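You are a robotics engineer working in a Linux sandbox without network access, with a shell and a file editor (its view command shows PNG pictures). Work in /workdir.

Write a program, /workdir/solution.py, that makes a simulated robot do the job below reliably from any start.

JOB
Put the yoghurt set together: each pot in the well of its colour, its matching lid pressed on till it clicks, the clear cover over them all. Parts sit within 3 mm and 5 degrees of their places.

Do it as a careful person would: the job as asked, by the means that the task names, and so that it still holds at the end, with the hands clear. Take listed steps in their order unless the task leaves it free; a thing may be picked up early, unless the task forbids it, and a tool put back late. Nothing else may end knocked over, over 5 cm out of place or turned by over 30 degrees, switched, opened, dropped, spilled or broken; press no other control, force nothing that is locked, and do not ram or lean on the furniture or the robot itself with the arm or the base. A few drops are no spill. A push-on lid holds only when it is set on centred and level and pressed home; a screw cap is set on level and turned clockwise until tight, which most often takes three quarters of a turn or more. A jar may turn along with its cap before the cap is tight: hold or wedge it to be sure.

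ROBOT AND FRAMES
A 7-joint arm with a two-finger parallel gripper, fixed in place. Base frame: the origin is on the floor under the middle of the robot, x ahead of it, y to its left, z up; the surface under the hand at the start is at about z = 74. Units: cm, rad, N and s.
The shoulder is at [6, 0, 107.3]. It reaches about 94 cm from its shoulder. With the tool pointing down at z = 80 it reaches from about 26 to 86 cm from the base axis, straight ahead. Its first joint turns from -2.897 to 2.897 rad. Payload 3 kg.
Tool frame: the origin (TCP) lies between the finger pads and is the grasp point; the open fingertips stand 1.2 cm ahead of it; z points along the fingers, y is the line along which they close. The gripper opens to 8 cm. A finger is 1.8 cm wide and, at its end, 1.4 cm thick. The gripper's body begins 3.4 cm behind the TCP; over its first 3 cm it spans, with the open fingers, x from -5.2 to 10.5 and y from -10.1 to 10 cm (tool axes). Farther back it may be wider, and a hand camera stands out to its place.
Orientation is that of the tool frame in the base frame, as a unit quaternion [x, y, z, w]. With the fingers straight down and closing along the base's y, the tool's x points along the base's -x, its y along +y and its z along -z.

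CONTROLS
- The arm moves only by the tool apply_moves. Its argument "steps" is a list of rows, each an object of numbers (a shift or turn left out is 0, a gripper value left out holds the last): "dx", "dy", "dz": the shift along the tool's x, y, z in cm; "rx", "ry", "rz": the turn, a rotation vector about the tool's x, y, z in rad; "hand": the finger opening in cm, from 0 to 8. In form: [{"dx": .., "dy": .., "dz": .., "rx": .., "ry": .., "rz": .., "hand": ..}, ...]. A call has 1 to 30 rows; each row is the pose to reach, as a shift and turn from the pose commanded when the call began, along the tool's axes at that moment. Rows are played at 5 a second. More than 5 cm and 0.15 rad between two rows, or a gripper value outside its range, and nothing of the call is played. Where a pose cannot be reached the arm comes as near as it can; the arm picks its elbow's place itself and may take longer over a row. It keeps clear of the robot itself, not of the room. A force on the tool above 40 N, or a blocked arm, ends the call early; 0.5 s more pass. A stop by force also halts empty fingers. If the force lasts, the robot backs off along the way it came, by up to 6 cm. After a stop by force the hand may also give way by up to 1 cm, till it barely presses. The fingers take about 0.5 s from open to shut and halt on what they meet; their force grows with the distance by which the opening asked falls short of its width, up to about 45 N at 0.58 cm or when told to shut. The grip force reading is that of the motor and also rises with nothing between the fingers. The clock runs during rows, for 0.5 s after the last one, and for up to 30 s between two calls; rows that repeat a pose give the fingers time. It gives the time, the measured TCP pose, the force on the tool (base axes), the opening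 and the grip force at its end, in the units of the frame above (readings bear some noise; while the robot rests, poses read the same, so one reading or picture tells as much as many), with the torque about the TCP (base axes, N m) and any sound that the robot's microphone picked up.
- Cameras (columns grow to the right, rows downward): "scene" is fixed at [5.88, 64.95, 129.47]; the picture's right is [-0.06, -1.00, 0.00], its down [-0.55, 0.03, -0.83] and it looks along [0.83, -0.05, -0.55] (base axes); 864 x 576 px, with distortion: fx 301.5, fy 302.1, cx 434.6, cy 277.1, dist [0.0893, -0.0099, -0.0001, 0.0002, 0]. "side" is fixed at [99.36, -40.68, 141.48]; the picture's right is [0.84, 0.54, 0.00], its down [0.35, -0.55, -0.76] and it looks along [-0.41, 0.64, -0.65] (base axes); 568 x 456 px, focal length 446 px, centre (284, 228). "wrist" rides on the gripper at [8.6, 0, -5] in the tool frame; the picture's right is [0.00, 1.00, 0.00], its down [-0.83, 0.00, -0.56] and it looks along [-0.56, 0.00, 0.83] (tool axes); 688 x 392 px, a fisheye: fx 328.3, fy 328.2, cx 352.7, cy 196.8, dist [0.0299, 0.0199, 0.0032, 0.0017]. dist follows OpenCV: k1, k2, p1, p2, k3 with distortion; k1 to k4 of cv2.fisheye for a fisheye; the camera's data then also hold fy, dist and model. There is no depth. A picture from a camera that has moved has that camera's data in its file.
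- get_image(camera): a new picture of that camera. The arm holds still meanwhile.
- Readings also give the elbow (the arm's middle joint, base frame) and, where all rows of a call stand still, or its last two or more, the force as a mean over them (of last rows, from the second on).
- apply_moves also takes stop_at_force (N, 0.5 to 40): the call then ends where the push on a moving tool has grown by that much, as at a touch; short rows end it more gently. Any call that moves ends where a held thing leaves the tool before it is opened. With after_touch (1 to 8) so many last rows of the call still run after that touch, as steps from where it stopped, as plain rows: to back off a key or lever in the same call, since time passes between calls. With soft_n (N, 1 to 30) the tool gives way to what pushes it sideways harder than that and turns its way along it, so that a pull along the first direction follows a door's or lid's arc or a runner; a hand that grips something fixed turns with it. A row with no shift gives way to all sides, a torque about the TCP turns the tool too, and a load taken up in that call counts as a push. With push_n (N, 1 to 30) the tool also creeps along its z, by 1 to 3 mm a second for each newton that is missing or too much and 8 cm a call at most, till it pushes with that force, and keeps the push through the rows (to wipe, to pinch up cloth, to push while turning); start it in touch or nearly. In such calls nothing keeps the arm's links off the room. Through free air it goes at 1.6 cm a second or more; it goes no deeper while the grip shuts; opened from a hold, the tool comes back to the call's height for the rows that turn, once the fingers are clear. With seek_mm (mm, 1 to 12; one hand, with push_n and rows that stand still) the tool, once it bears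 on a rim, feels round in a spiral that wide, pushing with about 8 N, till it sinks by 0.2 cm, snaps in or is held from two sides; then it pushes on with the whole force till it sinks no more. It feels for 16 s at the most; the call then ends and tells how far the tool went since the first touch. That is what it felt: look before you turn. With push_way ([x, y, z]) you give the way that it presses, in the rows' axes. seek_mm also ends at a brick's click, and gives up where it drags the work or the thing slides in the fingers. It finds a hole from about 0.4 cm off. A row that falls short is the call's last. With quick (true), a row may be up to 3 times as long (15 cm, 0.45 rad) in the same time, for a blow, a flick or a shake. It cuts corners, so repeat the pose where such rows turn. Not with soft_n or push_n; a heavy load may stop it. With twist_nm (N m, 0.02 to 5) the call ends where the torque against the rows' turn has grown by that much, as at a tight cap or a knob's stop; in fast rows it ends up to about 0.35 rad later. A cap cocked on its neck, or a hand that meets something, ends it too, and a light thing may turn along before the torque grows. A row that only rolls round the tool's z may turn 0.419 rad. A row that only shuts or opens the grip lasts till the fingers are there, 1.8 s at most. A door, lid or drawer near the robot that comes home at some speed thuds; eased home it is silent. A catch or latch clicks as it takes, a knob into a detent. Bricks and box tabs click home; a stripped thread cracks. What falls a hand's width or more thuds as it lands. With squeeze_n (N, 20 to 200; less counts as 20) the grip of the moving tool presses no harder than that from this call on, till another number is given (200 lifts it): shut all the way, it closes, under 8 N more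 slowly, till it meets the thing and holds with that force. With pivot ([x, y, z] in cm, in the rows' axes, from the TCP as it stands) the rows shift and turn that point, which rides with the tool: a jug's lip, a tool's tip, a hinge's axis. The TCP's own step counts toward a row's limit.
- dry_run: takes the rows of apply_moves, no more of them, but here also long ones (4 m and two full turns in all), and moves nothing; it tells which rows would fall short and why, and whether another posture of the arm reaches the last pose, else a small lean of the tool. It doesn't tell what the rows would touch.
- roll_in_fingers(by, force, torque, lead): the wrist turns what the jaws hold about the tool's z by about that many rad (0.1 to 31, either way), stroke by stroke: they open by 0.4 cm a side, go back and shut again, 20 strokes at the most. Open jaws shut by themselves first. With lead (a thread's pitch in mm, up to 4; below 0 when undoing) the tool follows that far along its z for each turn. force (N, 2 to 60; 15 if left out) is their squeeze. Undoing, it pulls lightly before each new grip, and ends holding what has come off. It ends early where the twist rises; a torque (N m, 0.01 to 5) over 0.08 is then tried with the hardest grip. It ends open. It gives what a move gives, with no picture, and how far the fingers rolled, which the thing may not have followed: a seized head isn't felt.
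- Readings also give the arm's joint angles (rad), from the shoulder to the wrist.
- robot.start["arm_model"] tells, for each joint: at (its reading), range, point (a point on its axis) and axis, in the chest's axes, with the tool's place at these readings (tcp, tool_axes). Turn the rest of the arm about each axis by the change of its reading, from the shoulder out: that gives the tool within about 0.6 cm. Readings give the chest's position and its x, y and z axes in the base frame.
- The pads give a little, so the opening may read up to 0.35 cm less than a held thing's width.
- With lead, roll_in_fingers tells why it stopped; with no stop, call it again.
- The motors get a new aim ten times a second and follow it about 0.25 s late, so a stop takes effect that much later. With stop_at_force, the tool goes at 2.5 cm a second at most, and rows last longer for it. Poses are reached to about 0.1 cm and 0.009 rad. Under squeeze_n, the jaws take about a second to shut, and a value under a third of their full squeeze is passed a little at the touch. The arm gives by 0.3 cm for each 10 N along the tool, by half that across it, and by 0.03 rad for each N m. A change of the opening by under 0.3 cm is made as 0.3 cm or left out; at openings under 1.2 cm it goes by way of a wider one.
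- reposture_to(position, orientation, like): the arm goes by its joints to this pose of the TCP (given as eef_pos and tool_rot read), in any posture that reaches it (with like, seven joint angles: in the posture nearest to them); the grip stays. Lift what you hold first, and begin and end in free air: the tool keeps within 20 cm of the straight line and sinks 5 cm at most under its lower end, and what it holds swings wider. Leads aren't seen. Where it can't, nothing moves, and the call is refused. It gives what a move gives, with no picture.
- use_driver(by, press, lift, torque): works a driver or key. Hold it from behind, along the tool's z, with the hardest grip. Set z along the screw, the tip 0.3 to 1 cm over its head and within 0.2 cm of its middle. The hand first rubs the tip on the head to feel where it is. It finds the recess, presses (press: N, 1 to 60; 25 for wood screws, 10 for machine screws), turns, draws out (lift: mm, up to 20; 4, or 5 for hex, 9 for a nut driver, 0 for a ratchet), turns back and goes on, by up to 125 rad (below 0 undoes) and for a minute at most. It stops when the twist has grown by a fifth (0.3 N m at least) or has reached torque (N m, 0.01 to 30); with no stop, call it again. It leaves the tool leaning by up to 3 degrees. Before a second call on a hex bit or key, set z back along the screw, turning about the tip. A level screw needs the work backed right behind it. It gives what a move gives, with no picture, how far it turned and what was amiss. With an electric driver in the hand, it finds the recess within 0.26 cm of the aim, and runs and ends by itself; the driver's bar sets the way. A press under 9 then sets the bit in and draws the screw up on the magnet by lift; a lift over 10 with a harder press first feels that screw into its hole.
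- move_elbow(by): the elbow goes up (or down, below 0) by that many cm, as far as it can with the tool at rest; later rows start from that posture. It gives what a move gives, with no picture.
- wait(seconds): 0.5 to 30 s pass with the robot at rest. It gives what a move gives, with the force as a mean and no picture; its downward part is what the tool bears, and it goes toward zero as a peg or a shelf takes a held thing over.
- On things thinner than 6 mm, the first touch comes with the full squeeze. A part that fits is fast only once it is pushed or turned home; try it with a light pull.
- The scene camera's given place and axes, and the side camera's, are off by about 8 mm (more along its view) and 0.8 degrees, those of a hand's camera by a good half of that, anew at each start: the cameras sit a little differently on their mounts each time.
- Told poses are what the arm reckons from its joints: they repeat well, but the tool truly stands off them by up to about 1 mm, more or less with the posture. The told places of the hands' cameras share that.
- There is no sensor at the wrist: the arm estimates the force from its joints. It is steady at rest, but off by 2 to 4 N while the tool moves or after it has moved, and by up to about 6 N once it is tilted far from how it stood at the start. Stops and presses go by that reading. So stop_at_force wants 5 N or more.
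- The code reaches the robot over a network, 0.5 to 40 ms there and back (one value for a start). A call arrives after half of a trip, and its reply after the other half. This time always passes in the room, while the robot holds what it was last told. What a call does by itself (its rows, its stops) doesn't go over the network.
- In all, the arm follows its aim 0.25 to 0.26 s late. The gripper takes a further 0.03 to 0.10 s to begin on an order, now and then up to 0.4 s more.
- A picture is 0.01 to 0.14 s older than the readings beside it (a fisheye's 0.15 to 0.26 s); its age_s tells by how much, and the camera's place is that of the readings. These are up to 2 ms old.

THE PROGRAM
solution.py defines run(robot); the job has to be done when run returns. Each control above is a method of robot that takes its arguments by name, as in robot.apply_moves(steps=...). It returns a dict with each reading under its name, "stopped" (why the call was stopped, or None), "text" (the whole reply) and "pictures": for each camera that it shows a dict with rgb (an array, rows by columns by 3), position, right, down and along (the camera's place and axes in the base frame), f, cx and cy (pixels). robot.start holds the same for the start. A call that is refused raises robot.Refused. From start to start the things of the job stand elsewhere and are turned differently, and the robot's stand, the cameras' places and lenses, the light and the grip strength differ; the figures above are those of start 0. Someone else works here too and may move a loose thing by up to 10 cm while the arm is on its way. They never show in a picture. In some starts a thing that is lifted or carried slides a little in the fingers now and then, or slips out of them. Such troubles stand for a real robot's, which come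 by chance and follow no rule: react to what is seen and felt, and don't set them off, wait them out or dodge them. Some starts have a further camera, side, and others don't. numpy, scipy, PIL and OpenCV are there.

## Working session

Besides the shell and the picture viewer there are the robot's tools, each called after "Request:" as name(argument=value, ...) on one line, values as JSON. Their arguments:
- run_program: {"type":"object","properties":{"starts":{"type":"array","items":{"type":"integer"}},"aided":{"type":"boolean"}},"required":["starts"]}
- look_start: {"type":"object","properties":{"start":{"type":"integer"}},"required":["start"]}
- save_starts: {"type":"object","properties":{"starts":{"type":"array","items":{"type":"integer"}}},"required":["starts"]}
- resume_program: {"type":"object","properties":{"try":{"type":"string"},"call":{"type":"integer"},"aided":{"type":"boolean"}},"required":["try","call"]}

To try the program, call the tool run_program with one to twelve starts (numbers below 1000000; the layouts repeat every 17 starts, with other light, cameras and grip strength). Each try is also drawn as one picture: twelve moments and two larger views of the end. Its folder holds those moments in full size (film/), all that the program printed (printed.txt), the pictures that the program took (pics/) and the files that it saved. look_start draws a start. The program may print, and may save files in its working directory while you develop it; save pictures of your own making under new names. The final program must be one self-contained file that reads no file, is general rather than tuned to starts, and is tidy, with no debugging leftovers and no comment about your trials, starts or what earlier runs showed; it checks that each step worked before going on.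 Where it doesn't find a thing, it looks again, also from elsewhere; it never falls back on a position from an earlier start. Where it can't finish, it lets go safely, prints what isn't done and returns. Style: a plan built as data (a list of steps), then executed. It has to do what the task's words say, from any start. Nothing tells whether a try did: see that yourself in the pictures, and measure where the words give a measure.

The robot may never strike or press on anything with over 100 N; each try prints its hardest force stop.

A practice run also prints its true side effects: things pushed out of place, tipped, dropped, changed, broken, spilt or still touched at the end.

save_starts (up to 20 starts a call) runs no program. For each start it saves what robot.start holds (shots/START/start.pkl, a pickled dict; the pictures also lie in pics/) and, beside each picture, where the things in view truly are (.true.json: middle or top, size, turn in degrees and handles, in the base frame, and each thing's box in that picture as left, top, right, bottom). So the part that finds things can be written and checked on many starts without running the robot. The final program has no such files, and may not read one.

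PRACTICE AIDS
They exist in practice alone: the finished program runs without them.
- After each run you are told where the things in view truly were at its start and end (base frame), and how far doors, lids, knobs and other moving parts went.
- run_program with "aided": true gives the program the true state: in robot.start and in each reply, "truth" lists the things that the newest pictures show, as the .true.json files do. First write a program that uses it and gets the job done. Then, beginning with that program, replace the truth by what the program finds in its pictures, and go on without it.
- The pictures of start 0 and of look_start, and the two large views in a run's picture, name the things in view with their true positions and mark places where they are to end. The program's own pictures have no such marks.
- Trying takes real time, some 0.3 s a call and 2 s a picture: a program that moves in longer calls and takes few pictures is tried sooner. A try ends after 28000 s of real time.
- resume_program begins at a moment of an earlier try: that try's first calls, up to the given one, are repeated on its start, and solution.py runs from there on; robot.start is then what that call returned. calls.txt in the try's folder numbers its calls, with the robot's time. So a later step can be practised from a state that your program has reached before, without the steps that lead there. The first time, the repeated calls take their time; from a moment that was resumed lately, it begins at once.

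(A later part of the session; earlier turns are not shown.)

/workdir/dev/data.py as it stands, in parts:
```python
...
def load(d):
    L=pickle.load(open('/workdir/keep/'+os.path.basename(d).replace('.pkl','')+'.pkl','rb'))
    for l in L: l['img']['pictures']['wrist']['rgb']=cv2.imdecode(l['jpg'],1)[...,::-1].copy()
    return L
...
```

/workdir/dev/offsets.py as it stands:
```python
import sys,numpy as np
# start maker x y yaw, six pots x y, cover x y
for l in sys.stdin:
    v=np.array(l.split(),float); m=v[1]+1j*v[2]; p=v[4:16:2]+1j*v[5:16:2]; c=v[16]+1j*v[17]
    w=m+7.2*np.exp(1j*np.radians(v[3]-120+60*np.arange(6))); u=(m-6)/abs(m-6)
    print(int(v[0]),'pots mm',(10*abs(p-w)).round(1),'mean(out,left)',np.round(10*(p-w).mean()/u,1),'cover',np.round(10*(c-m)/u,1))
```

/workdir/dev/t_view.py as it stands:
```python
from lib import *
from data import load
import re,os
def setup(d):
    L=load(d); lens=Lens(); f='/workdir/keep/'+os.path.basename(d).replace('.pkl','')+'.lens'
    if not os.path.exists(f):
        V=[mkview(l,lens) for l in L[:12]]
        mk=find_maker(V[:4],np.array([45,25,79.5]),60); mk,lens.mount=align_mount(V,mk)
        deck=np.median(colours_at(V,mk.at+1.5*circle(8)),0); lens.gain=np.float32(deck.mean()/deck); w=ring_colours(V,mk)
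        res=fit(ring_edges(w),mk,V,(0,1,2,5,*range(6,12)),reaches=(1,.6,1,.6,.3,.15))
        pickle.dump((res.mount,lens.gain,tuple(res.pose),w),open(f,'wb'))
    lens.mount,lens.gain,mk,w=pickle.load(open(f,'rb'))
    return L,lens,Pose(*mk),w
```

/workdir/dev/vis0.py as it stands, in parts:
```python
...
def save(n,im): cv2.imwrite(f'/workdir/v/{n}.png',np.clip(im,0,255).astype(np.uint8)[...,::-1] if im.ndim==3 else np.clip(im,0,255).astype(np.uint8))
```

Request:
run_program(starts=[216,217,218,219,220,311,312,319,320,321,323,324])

```text
start 216: the program ran to its end; ended at 393 s after 198 calls; force stops 0; side effects: none; picture: runs/024_start216/film.png
truly, at the start (base frame, cm): yoghurt maker middle [51.1, 36.5, 76.7], turned 140.0 degrees; red stoneware pot middle [31.0, 24.8, 77.5], turned -57.0 degrees; orange stoneware pot middle [32.0, 57.0, 77.5], turned 156.0 degrees; yellow stoneware pot middle [26.7, 64.1, 77.5], turned 52.0 degrees; green stoneware pot middle [11.2, 55.4, 77.5], turned -119.0 degrees; blue stoneware pot middle [19.4, 34.9, 77.5], turned -149.0 degrees; purple stoneware pot middle [16.1, 45.4, 77.5], turned 149.0 degrees; clear dome cover middle [88.1, 25.4, 78.9], turned -149.0 degrees; red pot lid middle [59.2, 11.3, 74.7], turned 23.0 degrees; orange pot lid middle [26.3, 44.4, 74.7], turned -174.0 degrees; yellow pot lid middle [39.6, 52.4, 74.7], turned 36.0 degrees; green pot lid middle [79.1, 0.4, 74.7], turned -48.0 degrees; blue pot lid middle [75.1, 9.9, 74.7], turned 62.0 degrees; purple pot lid middle [40.7, 20.6, 74.7], turned 60.0 degrees
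truly, at the end (base frame, cm): yoghurt maker middle [51.1, 36.6, 76.7], turned 140.0 degrees; red stoneware pot middle [57.9, 39.1, 80.8], turned -65.0 degrees; orange stoneware pot middle [52.4, 43.8, 80.8], turned 128.0 degrees; yellow stoneware pot middle [45.6, 41.3, 80.8], turned -31.0 degrees; green stoneware pot middle [44.4, 34.1, 80.8], turned -110.0 degrees; blue stoneware pot middle [49.9, 29.5, 80.8], turned -168.0 degrees; purple stoneware pot middle [56.7, 32.0, 80.8], turned 122.0 degrees; clear dome cover middle [51.1, 36.6, 83.4], turned -127.0 degrees; red pot lid middle [57.9, 39.1, 84.0], turned 1.0 degrees; orange pot lid middle [52.4, 43.8, 84.0], turned 94.0 degrees; yellow pot lid middle [45.6, 41.3, 84.0], turned 123.0 degrees; green pot lid middle [44.4, 34.1, 84.0], turned 101.0 degrees; blue pot lid middle [49.9, 29.5, 84.0], turned 41.0 degrees; purple pot lid middle [56.7, 32.0, 84.0], turned 85.0 degrees
set the blue pot in its well: something has been moved
The set is together.

start 217: the program ran to its end; ended at 421 s after 204 calls; force stops 0; side effects: none; picture: runs/024_start217/film.png
truly, at the start (base frame, cm): yoghurt maker middle [71.8, 16.5, 76.7], turned -50.0 degrees; red stoneware pot middle [45.7, 36.2, 77.5], turned -77.0 degrees; orange stoneware pot middle [55.3, 41.2, 77.5], turned -175.0 degrees; yellow stoneware pot middle [55.0, 29.7, 77.5], turned 110.0 degrees; green stoneware pot middle [29.3, 37.4, 77.5], turned 7.0 degrees; blue stoneware pot middle [67.1, 59.0, 77.5], turned 13.0 degrees; purple stoneware pot middle [59.6, 65.3, 77.5], turned -132.0 degrees; clear dome cover middle [91.9, -11.4, 78.9], turned 127.0 degrees; red pot lid middle [52.2, 8.9, 74.7], turned 12.0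 degrees; orange pot lid middle [62.6, 46.5, 74.7], turned -96.0 degrees; yellow pot lid middle [37.6, 47.6, 74.7], turned -17.0 degrees; green pot lid middle [75.4, -22.1, 74.7], turned -48.0 degrees; blue pot lid middle [61.2, -4.3, 74.7], turned 172.0 degrees; purple pot lid middle [45.9, 23.9, 74.7], turned -156.0 degrees
truly, at the end (base frame, cm): yoghurt maker middle [71.9, 16.5, 76.7], turned -50.0 degrees; red stoneware pot middle [64.8, 15.2, 80.8], turned -105.0 degrees; orange stoneware pot middle [69.5, 9.7, 80.8], turned 177.0 degrees; yellow stoneware pot middle [76.5, 11.0, 80.8], turned 83.0 degrees; green stoneware pot middle [79.1, 17.8, 80.8], turned -38.0 degrees; blue stoneware pot middle [74.4, 23.2, 80.8], turned -41.0 degrees; purple stoneware pot middle [67.3, 22.0, 80.8], turned 116.0 degrees; clear dome cover middle [72.0, 16.5, 83.4], turned 154.0 degrees; red pot lid middle [64.8, 15.2, 84.0], turned -49.0 degrees; orange pot lid middle [69.5, 9.7, 84.0], turned -62.0 degrees; yellow pot lid middle [76.5, 11.0, 84.0], turned 179.0 degrees; green pot lid middle [79.1, 17.8, 84.0], turned 41.0 degrees; blue pot lid middle [74.4, 23.2, 84.0], turned -100.0 degrees; purple pot lid middle [67.3, 22.0, 84.0], turned -126.0 degrees
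set the red pot in its well: the fingers missed the red pot
set the red pot in its well: something has been moved
The set is together.

start 218: the program ran to its end; ended at 371 s after 183 calls; force stops 0; side effects: none; picture: runs/024_start218/film.png
truly, at the start (base frame, cm): yoghurt maker middle [72.3, 6.0, 76.7], turned -54.0 degrees; red stoneware pot middle [51.5, 5.3, 77.5], turned -111.0 degrees; orange stoneware pot middle [56.0, 54.8, 77.5], turned -130.0 degrees; yellow stoneware pot middle [63.3, 49.5, 77.5], turned -4.0 degrees; green stoneware pot middle [46.1, 16.4, 77.5], turned 87.0 degrees; blue stoneware pot middle [64.8, 35.3, 77.5], turned 109.0 degrees; purple stoneware pot middle [33.6, 37.7, 77.5], turned -158.0 degrees; clear dome cover middle [87.0, -15.3, 78.9], turned -50.0 degrees; red pot lid middle [61.5, -8.5, 74.7], turned -132.0 degrees; orange pot lid middle [38.3, 22.4, 74.7], turned -29.0 degrees; yellow pot lid middle [54.7, 21.5, 74.7], turned 157.0 degrees; green pot lid middle [71.1, -24.4, 74.7], turned -73.0 degrees; blue pot lid middle [63.4, -17.4, 74.7], turned -159.0 degrees; purple pot lid middle [45.4, 30.9, 74.7], turned -27.0 degrees
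truly, at the end (base frame, cm): yoghurt maker middle [72.3, 6.0, 76.7], turned -54.0 degrees; red stoneware pot middle [65.3, 5.3, 80.8], turned -113.0 degrees; orange stoneware pot middle [69.4, -0.5, 80.8], turned -178.0 degrees; yellow stoneware pot middle [76.6, 0.1, 80.8], turned 37.0 degrees; green stoneware pot middle [79.6, 6.6, 80.8], turned 70.0 degrees; blue stoneware pot middle [75.3, 12.6, 80.8], turned 24.0 degrees; purple stoneware pot middle [68.1, 11.9, 80.8], turned 107.0 degrees; clear dome cover middle [72.3, 6.1, 83.4], turned -38.0 degrees; red pot lid middle [65.3, 5.3, 84.0], turned -88.0 degrees; orange pot lid middle [69.4, -0.5, 84.0], turned -122.0 degrees; yellow pot lid middle [76.6, 0.1, 84.0], turned 174.0 degrees; green pot lid middle [79.6, 6.6, 84.0], turned -41.0 degrees; blue pot lid middle [75.3, 12.6, 84.0], turned -91.0 degrees; purple pot lid middle [68.1, 11.9, 84.0], turned -7.0 degrees
The set is together.

start 219: the program ran to its end; ended at 425 s after 209 calls; force stops 0; side effects: none; picture: runs/024_start219/film.png
truly, at the start (base frame, cm): yoghurt maker middle [69.2, 30.4, 76.7], turned -44.0 degrees; red stoneware pot middle [58.7, 46.4, 77.5], turned 94.0 degrees; orange stoneware pot middle [81.4, 43.5, 77.5], turned 128.0 degrees; yellow stoneware pot middle [31.7, 55.5, 77.5], turned -129.0 degrees; green stoneware pot middle [40.8, 65.2, 77.5], turned -153.0 degrees; blue stoneware pot middle [51.4, 36.5, 77.5], turned -122.0 degrees; purple stoneware pot middle [62.1, 56.5, 77.5], turned 112.0 degrees; clear dome cover middle [90.9, 15.2, 78.9], turned -39.0 degrees; red pot lid middle [64.9, 10.4, 74.7], turned -164.0 degrees; orange pot lid middle [36.0, 42.3, 74.7], turned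 -95.0 degrees; yellow pot lid middle [73.9, 50.1, 74.7], turned 121.0 degrees; green pot lid middle [86.8, -9.9, 74.7], turned 56.0 degrees; blue pot lid middle [83.3, -1.7, 74.7], turned 150.0 degrees; purple pot lid middle [45.0, 46.2, 74.7], turned -136.0 degrees
truly, at the end (base frame, cm): yoghurt maker middle [69.2, 30.4, 76.7], turned -44.0 degrees; red stoneware pot middle [62.4, 28.5, 80.8], turned 81.0 degrees; orange stoneware pot middle [67.6, 23.5, 80.8], turned 85.0 degrees; yellow stoneware pot middle [74.4, 25.5, 80.8], turned -174.0 degrees; green stoneware pot middle [76.2, 32.5, 80.8], turned -178.0 degrees; blue stoneware pot middle [70.9, 37.4, 80.8], turned -135.0 degrees; purple stoneware pot middle [64.1, 35.4, 80.8], turned 34.0 degrees; clear dome cover middle [69.3, 30.5, 83.4], turned -17.0 degrees; red pot lid middle [62.4, 28.5, 84.0], turned -95.0 degrees; orange pot lid middle [67.6, 23.5, 84.0], turned -128.0 degrees; yellow pot lid middle [74.4, 25.5, 84.0], turned -51.0 degrees; green pot lid middle [76.2, 32.5, 84.0], turned 164.0 degrees; blue pot lid middle [70.9, 37.4, 84.0], turned -114.0 degrees; purple pot lid middle [64.1, 35.4, 84.0], turned 148.0 degrees
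The set is together.

start 220: the program ran to its end; ended at 392 s after 192 calls; force stops 0; side effects: none; picture: runs/024_start220/film.png
truly, at the start (base frame, cm): yoghurt maker middle [52.9, 46.7, 76.7], turned 173.0 degrees; red stoneware pot middle [5.8, 45.4, 77.5], turned 36.0 degrees; orange stoneware pot middle [22.3, 34.4, 77.5], turned 142.0 degrees; yellow stoneware pot middle [2.7, 65.5, 77.5], turned -116.0 degrees; green stoneware pot middle [30.4, 57.3, 77.5], turned 100.0 degrees; blue stoneware pot middle [27.7, 47.2, 77.5], turned -83.0 degrees; purple stoneware pot middle [26.9, 76.0, 77.5], turned -49.0 degrees; clear dome cover middle [84.1, 42.3, 78.9], turned -18.0 degrees; red pot lid middle [46.7, 28.7, 74.7], turned 81.0 degrees; orange pot lid middle [15.3, 58.3, 74.7], turned 20.0 degrees; yellow pot lid middle [35.2, 69.8, 74.7], turned -113.0 degrees; green pot lid middle [74.2, 25.7, 74.7], turned -104.0 degrees; blue pot lid middle [55.1, 26.8, 74.7], turned -76.0 degrees; purple pot lid middle [32.9, 33.1, 74.7], turned -105.0 degrees
truly, at the end (base frame, cm): yoghurt maker middle [52.9, 46.7, 76.7], turned 173.0 degrees; red stoneware pot middle [57.2, 52.5, 80.8], turned -9.0 degrees; orange stoneware pot middle [50.0, 53.4, 80.8], turned 128.0 degrees; yellow stoneware pot middle [45.8, 47.6, 80.8], turned 74.0 degrees; green stoneware pot middle [48.6, 41.0, 80.8], turned 71.0 degrees; blue stoneware pot middle [55.7, 40.1, 80.8], turned -89.0 degrees; purple stoneware pot middle [60.1, 45.9, 80.8], turned -77.0 degrees; clear dome cover middle [52.9, 46.6, 83.4], turned -1.0 degrees; red pot lid middle [57.2, 52.5, 84.0], turned 179.0 degrees; orange pot lid middle [50.0, 53.4, 84.0], turned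 -28.0 degrees; yellow pot lid middle [45.8, 47.6, 84.0], turned -78.0 degrees; green pot lid middle [48.6, 41.0, 84.0], turned -50.0 degrees; blue pot lid middle [55.7, 40.1, 84.0], turned 13.0 degrees; purple pot lid middle [60.1, 45.9, 84.0], turned -115.0 degrees
The set is together.

start 311: the program ran to its end; ended at 426 s after 211 calls; force stops 0; side effects: none; picture: runs/024_start311/film.png
truly, at the start (base frame, cm): yoghurt maker middle [57.8, 45.9, 76.7], turned -31.0 degrees; red stoneware pot middle [27.5, 43.8, 77.5], turned 89.0 degrees; orange stoneware pot middle [49.2, 64.3, 77.5], turned -34.0 degrees; yellow stoneware pot middle [16.1, 54.3, 77.5], turned -78.0 degrees; green stoneware pot middle [44.7, 81.4, 77.5], turned 51.0 degrees; blue stoneware pot middle [39.8, 36.2, 77.5], turned -127.0 degrees; purple stoneware pot middle [38.5, 47.9, 77.5], turned 119.0 degrees; clear dome cover middle [85.4, 32.5, 78.9], turned -37.0 degrees; red pot lid middle [74.9, 16.3, 74.7], turned -9.0 degrees; orange pot lid middle [36.7, 70.1, 74.7], turned 164.0 degrees; yellow pot lid middle [23.4, 64.2, 74.7], turned -68.0 degrees; green pot lid middle [83.7, 12.6, 74.7], turned 61.0 degrees; blue pot lid middle [55.5, 26.3, 74.7], turned 56.0 degrees; purple pot lid middle [31.4, 58.2, 74.7], turned 53.0 degrees
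truly, at the end (base frame, cm): yoghurt maker middle [57.8, 45.9, 76.7], turned -31.0 degrees; red stoneware pot middle [51.5, 42.5, 80.8], turned 68.0 degrees; orange stoneware pot middle [57.6, 38.8, 80.8], turned -106.0 degrees; yellow stoneware pot middle [64.0, 42.2, 80.8], turned -115.0 degrees; green stoneware pot middle [64.2, 49.4, 80.8], turned 20.0 degrees; blue stoneware pot middle [58.0, 53.1, 80.8], turned -129.0 degrees; purple stoneware pot middle [51.6, 49.6, 80.8], turned 157.0 degrees; clear dome cover middle [57.9, 45.8, 83.4], turned 0.0 degrees; red pot lid middle [51.5, 42.5, 84.0], turned 79.0 degrees; orange pot lid middle [57.6, 38.8, 84.0], turned -161.0 degrees; yellow pot lid middle [64.0, 42.2, 84.0], turned -101.0 degrees; green pot lid middle [64.2, 49.4, 84.0], turned 63.0 degrees; blue pot lid middle [58.0, 53.1, 84.0], turned 132.0 degrees; purple pot lid middle [51.6, 49.6, 84.0], turned 87.0 degrees
The set is together.

start 312: the program ran to its end; ended at 519 s after 256 calls; force stops 0; side effects: none; picture: runs/024_start312/film.png
truly, at the start (base frame, cm): yoghurt maker middle [47.5, 32.3, 76.7], turned 142.0 degrees; red stoneware pot middle [11.2, 62.2, 77.5], turned -136.0 degrees; orange stoneware pot middle [42.2, 59.6, 77.5], turned 170.0 degrees; yellow stoneware pot middle [20.4, 67.7, 77.5], turned -171.0 degrees; green stoneware pot middle [47.3, 78.6, 77.5], turned 178.0 degrees; blue stoneware pot middle [64.8, 44.7, 77.5], turned 2.0 degrees; purple stoneware pot middle [55.7, 49.9, 77.5], turned 37.0 degrees; clear dome cover middle [79.5, 25.9, 78.9], turned -34.0 degrees; red pot lid middle [58.3, 16.3, 74.7], turned -23.0 degrees; orange pot lid middle [9.9, 45.1, 74.7], turned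 -91.0 degrees; yellow pot lid middle [26.3, 33.5, 74.7], turned 38.0 degrees; green pot lid middle [77.1, 5.1, 74.7], turned -46.0 degrees; blue pot lid middle [64.9, 12.1, 74.7], turned -123.0 degrees; purple pot lid middle [28.1, 51.9, 74.7], turned -170.0 degrees
truly, at the end (base frame, cm): yoghurt maker middle [47.5, 32.3, 76.7], turned 142.0 degrees; red stoneware pot middle [54.2, 35.1, 80.8], turned 175.0 degrees; orange stoneware pot middle [48.6, 39.5, 80.8], turned 149.0 degrees; yellow stoneware pot middle [41.8, 36.9, 80.8], turned 157.0 degrees; green stoneware pot middle [40.8, 29.7, 80.8], turned -156.0 degrees; blue stoneware pot middle [46.5, 25.1, 80.8], turned -22.0 degrees; purple stoneware pot middle [53.1, 28.0, 80.8], turned 88.0 degrees; clear dome cover middle [47.6, 32.3, 83.4], turned 2.0 degrees; red pot lid middle [54.2, 35.1, 84.0], turned -56.0 degrees; orange pot lid middle [48.6, 39.5, 84.0], turned 175.0 degrees; yellow pot lid middle [41.8, 36.9, 84.0], turned -49.0 degrees; green pot lid middle [40.8, 29.7, 84.0], turned 20.0 degrees; blue pot lid middle [46.5, 25.1, 84.0], turned -161.0 degrees; purple pot lid middle [53.1, 28.0, 84.0], turned 95.0 degrees
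set the purple pot in its well: the purple pot slipped out of the fingers
The set is together.

start 319: the program ran to its end; ended at 426 s after 203 calls; force stops 0; side effects: none; picture: runs/024_start319/film.png
truly, at the start (base frame, cm): yoghurt maker middle [71.8, 16.5, 76.7], turned -50.0 degrees; red stoneware pot middle [45.7, 36.2, 77.5], turned -77.0 degrees; orange stoneware pot middle [55.3, 41.2, 77.5], turned -175.0 degrees; yellow stoneware pot middle [55.0, 29.7, 77.5], turned 110.0 degrees; green stoneware pot middle [29.3, 37.4, 77.5], turned 7.0 degrees; blue stoneware pot middle [67.1, 59.0, 77.5], turned 13.0 degrees; purple stoneware pot middle [59.6, 65.3, 77.5], turned -132.0 degrees; clear dome cover middle [91.9, -11.4, 78.9], turned 127.0 degrees; red pot lid middle [52.2, 8.9, 74.7], turned 12.0 degrees; orange pot lid middle [62.6, 46.5, 74.7], turned -96.0 degrees; yellow pot lid middle [37.6, 47.6, 74.7], turned -17.0 degrees; green pot lid middle [75.4, -22.1, 74.7], turned -48.0 degrees; blue pot lid middle [61.2, -4.3, 74.7], turned 172.0 degrees; purple pot lid middle [45.9, 23.9, 74.7], turned -156.0 degrees
truly, at the end (base frame, cm): yoghurt maker middle [71.9, 16.5, 76.7], turned -50.0 degrees; red stoneware pot middle [64.9, 15.2, 80.8], turned -105.0 degrees; orange stoneware pot middle [69.4, 9.6, 80.8], turned 117.0 degrees; yellow stoneware pot middle [76.5, 11.0, 80.8], turned 87.0 degrees; green stoneware pot middle [79.1, 17.7, 80.8], turned -38.0 degrees; blue stoneware pot middle [74.3, 23.2, 80.8], turned -39.0 degrees; purple stoneware pot middle [67.3, 22.0, 80.8], turned 116.0 degrees; clear dome cover middle [72.0, 16.5, 83.4], turned 154.0 degrees; red pot lid middle [64.9, 15.2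, 84.0], turned -49.0 degrees; orange pot lid middle [69.4, 9.6, 84.0], turned -63.0 degrees; yellow pot lid middle [76.5, 11.0, 84.0], turned 179.0 degrees; green pot lid middle [79.1, 17.7, 84.0], turned 41.0 degrees; blue pot lid middle [74.3, 23.2, 84.0], turned -99.0 degrees; purple pot lid middle [67.3, 22.0, 84.0], turned -126.0 degrees
set the orange pot in its well: the fingers missed the orange pot
set the orange pot in its well: something has been moved
The set is together.

start 320: the program ran to its end; ended at 379 s after 183 calls; force stops 0; side effects: none; picture: runs/024_start320/film.png
truly, at the start (base frame, cm): yoghurt maker middle [72.3, 6.0, 76.7], turned -54.0 degrees; red stoneware pot middle [51.5, 5.3, 77.5], turned -111.0 degrees; orange stoneware pot middle [56.0, 54.8, 77.5], turned -130.0 degrees; yellow stoneware pot middle [63.3, 49.5, 77.5], turned -4.0 degrees; green stoneware pot middle [46.1, 16.4, 77.5], turned 87.0 degrees; blue stoneware pot middle [64.8, 35.3, 77.5], turned 109.0 degrees; purple stoneware pot middle [33.6, 37.7, 77.5], turned -158.0 degrees; clear dome cover middle [87.0, -15.3, 78.9], turned -50.0 degrees; red pot lid middle [61.5, -8.5, 74.7], turned -132.0 degrees; orange pot lid middle [38.3, 22.4, 74.7], turned -29.0 degrees; yellow pot lid middle [54.7, 21.5, 74.7], turned 157.0 degrees; green pot lid middle [71.1, -24.4, 74.7], turned -73.0 degrees; blue pot lid middle [63.4, -17.4, 74.7], turned -159.0 degrees; purple pot lid middle [45.4, 30.9, 74.7], turned -27.0 degrees
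truly, at the end (base frame, cm): yoghurt maker middle [72.3, 6.0, 76.7], turned -54.0 degrees; red stoneware pot middle [65.2, 5.3, 80.8], turned -113.0 degrees; orange stoneware pot middle [69.3, -0.6, 80.8], turned -178.0 degrees; yellow stoneware pot middle [76.6, 0.1, 80.8], turned 37.0 degrees; green stoneware pot middle [79.6, 6.7, 80.8], turned 69.0 degrees; blue stoneware pot middle [75.4, 12.7, 80.8], turned 25.0 degrees; purple stoneware pot middle [68.2, 11.9, 80.8], turned 106.0 degrees; clear dome cover middle [72.4, 6.0, 83.4], turned -34.0 degrees; red pot lid middle [65.2, 5.3, 84.0], turned -89.0 degrees; orange pot lid middle [69.3, -0.6, 84.0], turned -122.0 degrees; yellow pot lid middle [76.6, 0.1, 84.0], turned 174.0 degrees; green pot lid middle [79.6, 6.7, 84.0], turned -12.0 degrees; blue pot lid middle [75.4, 12.7, 84.0], turned -91.0 degrees; purple pot lid middle [68.2, 11.9, 84.0], turned -8.0 degrees
The set is together.

start 321: the program ran to its end; ended at 547 s after 266 calls; force stops 0; side effects: none; picture: runs/024_start321/film.png
truly, at the start (base frame, cm): yoghurt maker middle [69.2, 30.4, 76.7], turned -44.0 degrees; red stoneware pot middle [58.7, 46.4, 77.5], turned 94.0 degrees; orange stoneware pot middle [81.4, 43.5, 77.5], turned 128.0 degrees; yellow stoneware pot middle [31.7, 55.5, 77.5], turned -129.0 degrees; green stoneware pot middle [40.8, 65.2, 77.5], turned -153.0 degrees; blue stoneware pot middle [51.4, 36.5, 77.5], turned -122.0 degrees; purple stoneware pot middle [62.1, 56.5, 77.5], turned 112.0 degrees; clear dome cover middle [90.9, 15.2, 78.9], turned -39.0 degrees; red pot lid middle [64.9, 10.4, 74.7], turned -164.0 degrees; orange pot lid middle [36.0, 42.3, 74.7], turned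 -95.0 degrees; yellow pot lid middle [73.9, 50.1, 74.7], turned 121.0 degrees; green pot lid middle [86.8, -9.9, 74.7], turned 56.0 degrees; blue pot lid middle [83.3, -1.7, 74.7], turned 150.0 degrees; purple pot lid middle [45.0, 46.2, 74.7], turned -136.0 degrees
truly, at the end (base frame, cm): yoghurt maker middle [69.2, 30.4, 76.7], turned -44.0 degrees; red stoneware pot middle [62.4, 28.5, 80.8], turned 80.0 degrees; orange stoneware pot middle [67.5, 23.5, 80.8], turned 89.0 degrees; yellow stoneware pot middle [74.5, 25.5, 80.8], turned -174.0 degrees; green stoneware pot middle [76.2, 32.5, 80.8], turned -167.0 degrees; blue stoneware pot middle [71.0, 37.5, 80.8], turned 27.0 degrees; purple stoneware pot middle [64.1, 35.5, 80.8], turned 35.0 degrees; clear dome cover middle [69.3, 30.3, 83.4], turned -17.0 degrees; red pot lid middle [62.4, 28.5, 84.0], turned -103.0 degrees; orange pot lid middle [67.5, 23.5, 84.0], turned -135.0 degrees; yellow pot lid middle [74.5, 25.5, 84.0], turned -50.0 degrees; green pot lid middle [76.2, 32.5, 84.0], turned 169.0 degrees; blue pot lid middle [71.0, 37.5, 84.0], turned -110.0 degrees; purple pot lid middle [64.1, 35.5, 84.0], turned 142.0 degrees
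set the blue pot in its well: something has been moved
set the blue pot in its well: the blue pot slipped out of the fingers
The set is together.

start 323: the program ran to its end; ended at 439 s after 218 calls; force stops 0; side effects: none; picture: runs/024_start323/film.png
truly, at the start (base frame, cm): yoghurt maker middle [64.1, 33.5, 76.7], turned 139.0 degrees; red stoneware pot middle [39.5, 36.8, 77.5], turned -168.0 degrees; orange stoneware pot middle [55.1, 63.1, 77.5], turned 166.0 degrees; yellow stoneware pot middle [43.6, 57.4, 77.5], turned 57.0 degrees; green stoneware pot middle [56.0, 74.1, 77.5], turned 102.0 degrees; blue stoneware pot middle [30.6, 57.9, 77.5], turned 120.0 degrees; purple stoneware pot middle [53.2, 54.7, 77.5], turned 45.0 degrees; clear dome cover middle [88.0, 15.5, 78.9], turned -46.0 degrees; red pot lid middle [69.6, 5.3, 74.7], turned 111.0 degrees; orange pot lid middle [31.1, 42.5, 74.7], turned 145.0 degrees; yellow pot lid middle [39.0, 48.1, 74.7], turned -31.0 degrees; green pot lid middle [83.4, -5.1, 74.7], turned 114.0 degrees; blue pot lid middle [59.2, 14.5, 74.7], turned -137.0 degrees; purple pot lid middle [52.1, 19.7, 74.7], turned 58.0 degrees
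truly, at the end (base frame, cm): yoghurt maker middle [64.1, 33.5, 76.7], turned 139.0 degrees; red stoneware pot middle [71.0, 36.0, 80.8], turned 174.0 degrees; orange stoneware pot middle [65.5, 40.7, 80.8], turned 113.0 degrees; yellow stoneware pot middle [58.7, 38.3, 80.8], turned 24.0 degrees; green stoneware pot middle [57.4, 31.2, 80.8], turned 160.0 degrees; blue stoneware pot middle [62.8, 26.5, 80.8], turned 79.0 degrees; purple stoneware pot middle [69.6, 28.8, 80.8], turned 49.0 degrees; clear dome cover middle [64.2, 33.6, 83.4], turned -44.0 degrees; red pot lid middle [71.0, 36.0, 84.0], turned -148.0 degrees; orange pot lid middle [65.5, 40.7, 84.0], turned 155.0 degrees; yellow pot lid middle [58.7, 38.3, 84.0], turned -5.0 degrees; green pot lid middle [57.4, 31.2, 84.0], turned 143.0 degrees; blue pot lid middle [62.8, 26.5, 84.0], turned 170.0 degrees; purple pot lid middle [69.6, 28.8, 84.0], turned 88.0 degrees
set the blue pot in its well: the blue pot slipped out of the fingers
The set is together.

start 324: the program ran to its end; ended at 455 s after 222 calls; force stops 0; side effects: none; picture: runs/024_start324/film.png
truly, at the start (base frame, cm): yoghurt maker middle [63.4, 13.0, 76.7], turned -56.0 degrees; red stoneware pot middle [71.8, 31.3, 77.5], turned -102.0 degrees; orange stoneware pot middle [60.8, 32.3, 77.5], turned 46.0 degrees; yellow stoneware pot middle [38.9, 44.7, 77.5], turned -46.0 degrees; green stoneware pot middle [71.4, 47.2, 77.5], turned 151.0 degrees; blue stoneware pot middle [48.9, 3.6, 77.5], turned 149.0 degrees; purple stoneware pot middle [38.0, 24.4, 77.5], turned 99.0 degrees; clear dome cover middle [83.6, -6.5, 78.9], turned -48.0 degrees; red pot lid middle [61.2, -11.6, 74.7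], turned 5.0 degrees; orange pot lid middle [32.3, 32.0, 74.7], turned 96.0 degrees; yellow pot lid middle [46.9, 35.4, 74.7], turned 37.0 degrees; green pot lid middle [87.5, -26.0, 74.7], turned 39.0 degrees; blue pot lid middle [71.6, -21.3, 74.7], turned -15.0 degrees; purple pot lid middle [67.8, 55.6, 74.7], turned 26.0 degrees
truly, at the end (base frame, cm): yoghurt maker middle [63.4, 13.0, 76.7], turned -56.0 degrees; red stoneware pot middle [56.3, 12.5, 80.8], turned -39.0 degrees; orange stoneware pot middle [60.2, 6.5, 80.8], turned 57.0 degrees; yellow stoneware pot middle [67.5, 7.1, 80.8], turned -93.0 degrees; green stoneware pot middle [70.7, 13.4, 80.8], turned 64.0 degrees; blue stoneware pot middle [66.6, 19.5, 80.8], turned 159.0 degrees; purple stoneware pot middle [59.5, 19.0, 80.8], turned 81.0 degrees; clear dome cover middle [63.4, 13.0, 83.4], turned -37.0 degrees; red pot lid middle [56.3, 12.5, 84.0], turned 89.0 degrees; orange pot lid middle [60.2, 6.5, 84.0], turned 111.0 degrees; yellow pot lid middle [67.5, 7.1, 84.0], turned 61.0 degrees; green pot lid middle [70.7, 13.4, 84.0], turned 149.0 degrees; blue pot lid middle [66.6, 19.5, 84.0], turned 70.0 degrees; purple pot lid middle [59.5, 19.0, 84.0], turned 10.0 degrees
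The set is together.
```

```bash
cd /workdir && python3 dev/offsets.py <<'E'
216 51.1 36.6 140 57.9 39.1 52.4 43.8 45.6 41.3 44.4 34.1 49.9 29.5 56.7 32.0 51.1 36.6
217 71.9 16.5 -50 64.8 15.2 69.5 9.7 76.5 11.0 79.1 17.8 74.4 23.2 67.3 22.0 72.0 16.5
218 72.3 6.0 -54 65.3 5.3 69.4 -0.5 76.6 0.1 79.6 6.6 75.3 12.6 68.1 11.9 72.3 6.1
219 69.2 30.4 -44 62.4 28.5 67.6 23.5 74.4 25.5 76.2 32.5 70.9 37.4 64.1 35.4 69.3 30.5
220 52.9 46.7 173 57.2 52.5 50.0 53.4 45.8 47.6 48.6 41.0 55.7 40.1 60.1 45.9 52.9 46.6
311 57.8 45.9 -31 51.5 42.5 57.6 38.8 64.0 42.2 64.2 49.4 58.0 53.1 51.6 49.6 57.9 45.8
312 47.5 32.3 142 54.2 35.1 48.6 39.5 41.8 36.9 40.8 29.7 46.5 25.1 53.1 28.0 47.6 32.3
319 71.9 16.5 -50 64.9 15.2 69.4 9.6 76.5 11.0 79.1 17.7 74.3 23.2 67.3 22.0 72.0 16.5
320 72.3 6.0 -54 65.2 5.3 69.3 -0.6 76.6 0.1 79.6 6.7 75.4 12.7 68.2 11.9 72.4 6.0
321 69.2 30.4 -44 62.4 28.5 67.5 23.5 74.5 25.5 76.2 32.5 71.0 37.5 64.1 35.5 69.3 30.3
323 64.1 33.5 139 71.0 36.0 65.5 40.7 58.7 38.3 57.4 31.2 62.8 26.5 69.6 28.8 64.2 33.6
324 63.4 13.0 -56 56.3 12.5 60.2 6.5 67.5 7.1 70.7 13.4 66.6 19.5 59.5 19.0 63.4 13.0
E
cd dev; python3 keep2.py ../runs/023_start{204,205} ../runs/024_start{217,319,312,321,323} >/dev/null; cat > t.py <<'E'
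from t_view import *
im=lambda l:cv2.resize(l['img']['pictures']['wrist']['rgb'],(344,196),interpolation=cv2.INTER_AREA)
P=lambda l:np.array(l['move']['eef_pos']); cols=[]
for s in ('023_start204','024_start217','024_start319'):
    L=load(s); i=next(i for i in range(12,len(L)) if abs(P(L[i])[2]-105)<.3); cols.append(np.vstack([im(L[i-2]),im(L[i-1])]))
cols.append(cols[0]*0); row=[]
for s,k in (('023_start205',0),('024_start312',0),('024_start321',1),('024_start323',0)):
    L=load(s); I=[i for i in range(12,len(L)) if abs(P(L[i])[2]-105)<.3 and abs(P(L[i-1])[2]-105)>.3]; row.append(im(L[I[k]+1]))
save('a',np.vstack([np.hstack(cols),np.hstack(row)]))
E
python3 t.py; cd ..; cmp solution.py dev/final_023.py && python3 dev/lint.py; grep -n -i -E "note\(|open\(|pickle|truth|start[s]? [0-9]|debug" solution.py
```

```text
216 pots mm [0.5 1.2 0.7 0.8 0.5 0.9] mean(out,left) (0.6-0.1j) cover 0j
217 pots mm [0.5 0.7 0.3 1.2 0.8 0.3] mean(out,left) (0.3-0.2j) cover (1-0.2j)
218 pots mm [1.7 0.8 1.  2.1 0.7 0.8] mean(out,left) (0.8-0.1j) cover (0.1+1j)
219 pots mm [1.5 1.7 1.  1.4 0.4 0.8] mean(out,left) (0.9+0.3j) cover (1.3+0.5j)
220 pots mm [0.6 1.1 0.5 0.6 0.3 0.9] mean(out,left) (0.4+0.4j) cover (-0.7-0.7j)
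311 pots mm [0.9 1.2 0.3 1.  0.7 0.3] mean(out,left) (0.3+0.1j) cover (0.1-1.4j)
312 pots mm [1.1 1.2 1.7 1.  0.7 1.5] mean(out,left) (0.5+0.7j) cover (0.8-0.6j)
319 pots mm [1.  1.4 0.3 1.2 0.9 0.3] mean(out,left) -0.5j cover (1-0.2j)
320 pots mm [0.8 0.7 1.  1.5 2.1 1.5] mean(out,left) (0.8+0.1j) cover (1-0.1j)
321 pots mm [1.5 1.  1.6 1.4 1.3 1.3] mean(out,left) (1.2+0.5j) cover (0.5-1.3j)
323 pots mm [1.8 1.3 0.8 1.2 1.  0.7] mean(out,left) (1+0.4j) cover (1.4+0.4j)
324 pots mm [0.8 0.5 1.  1.6 0.5 1.3] mean(out,left) (0.7-0.1j) cover 0j
```

View /workdir/v/a.png

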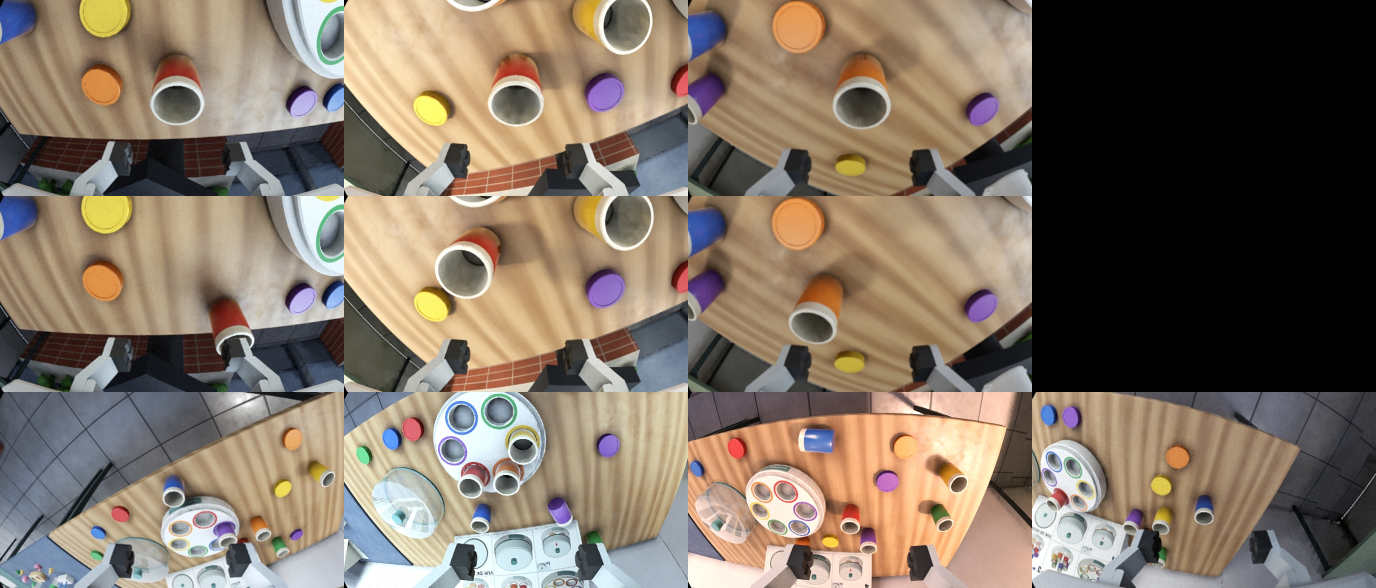

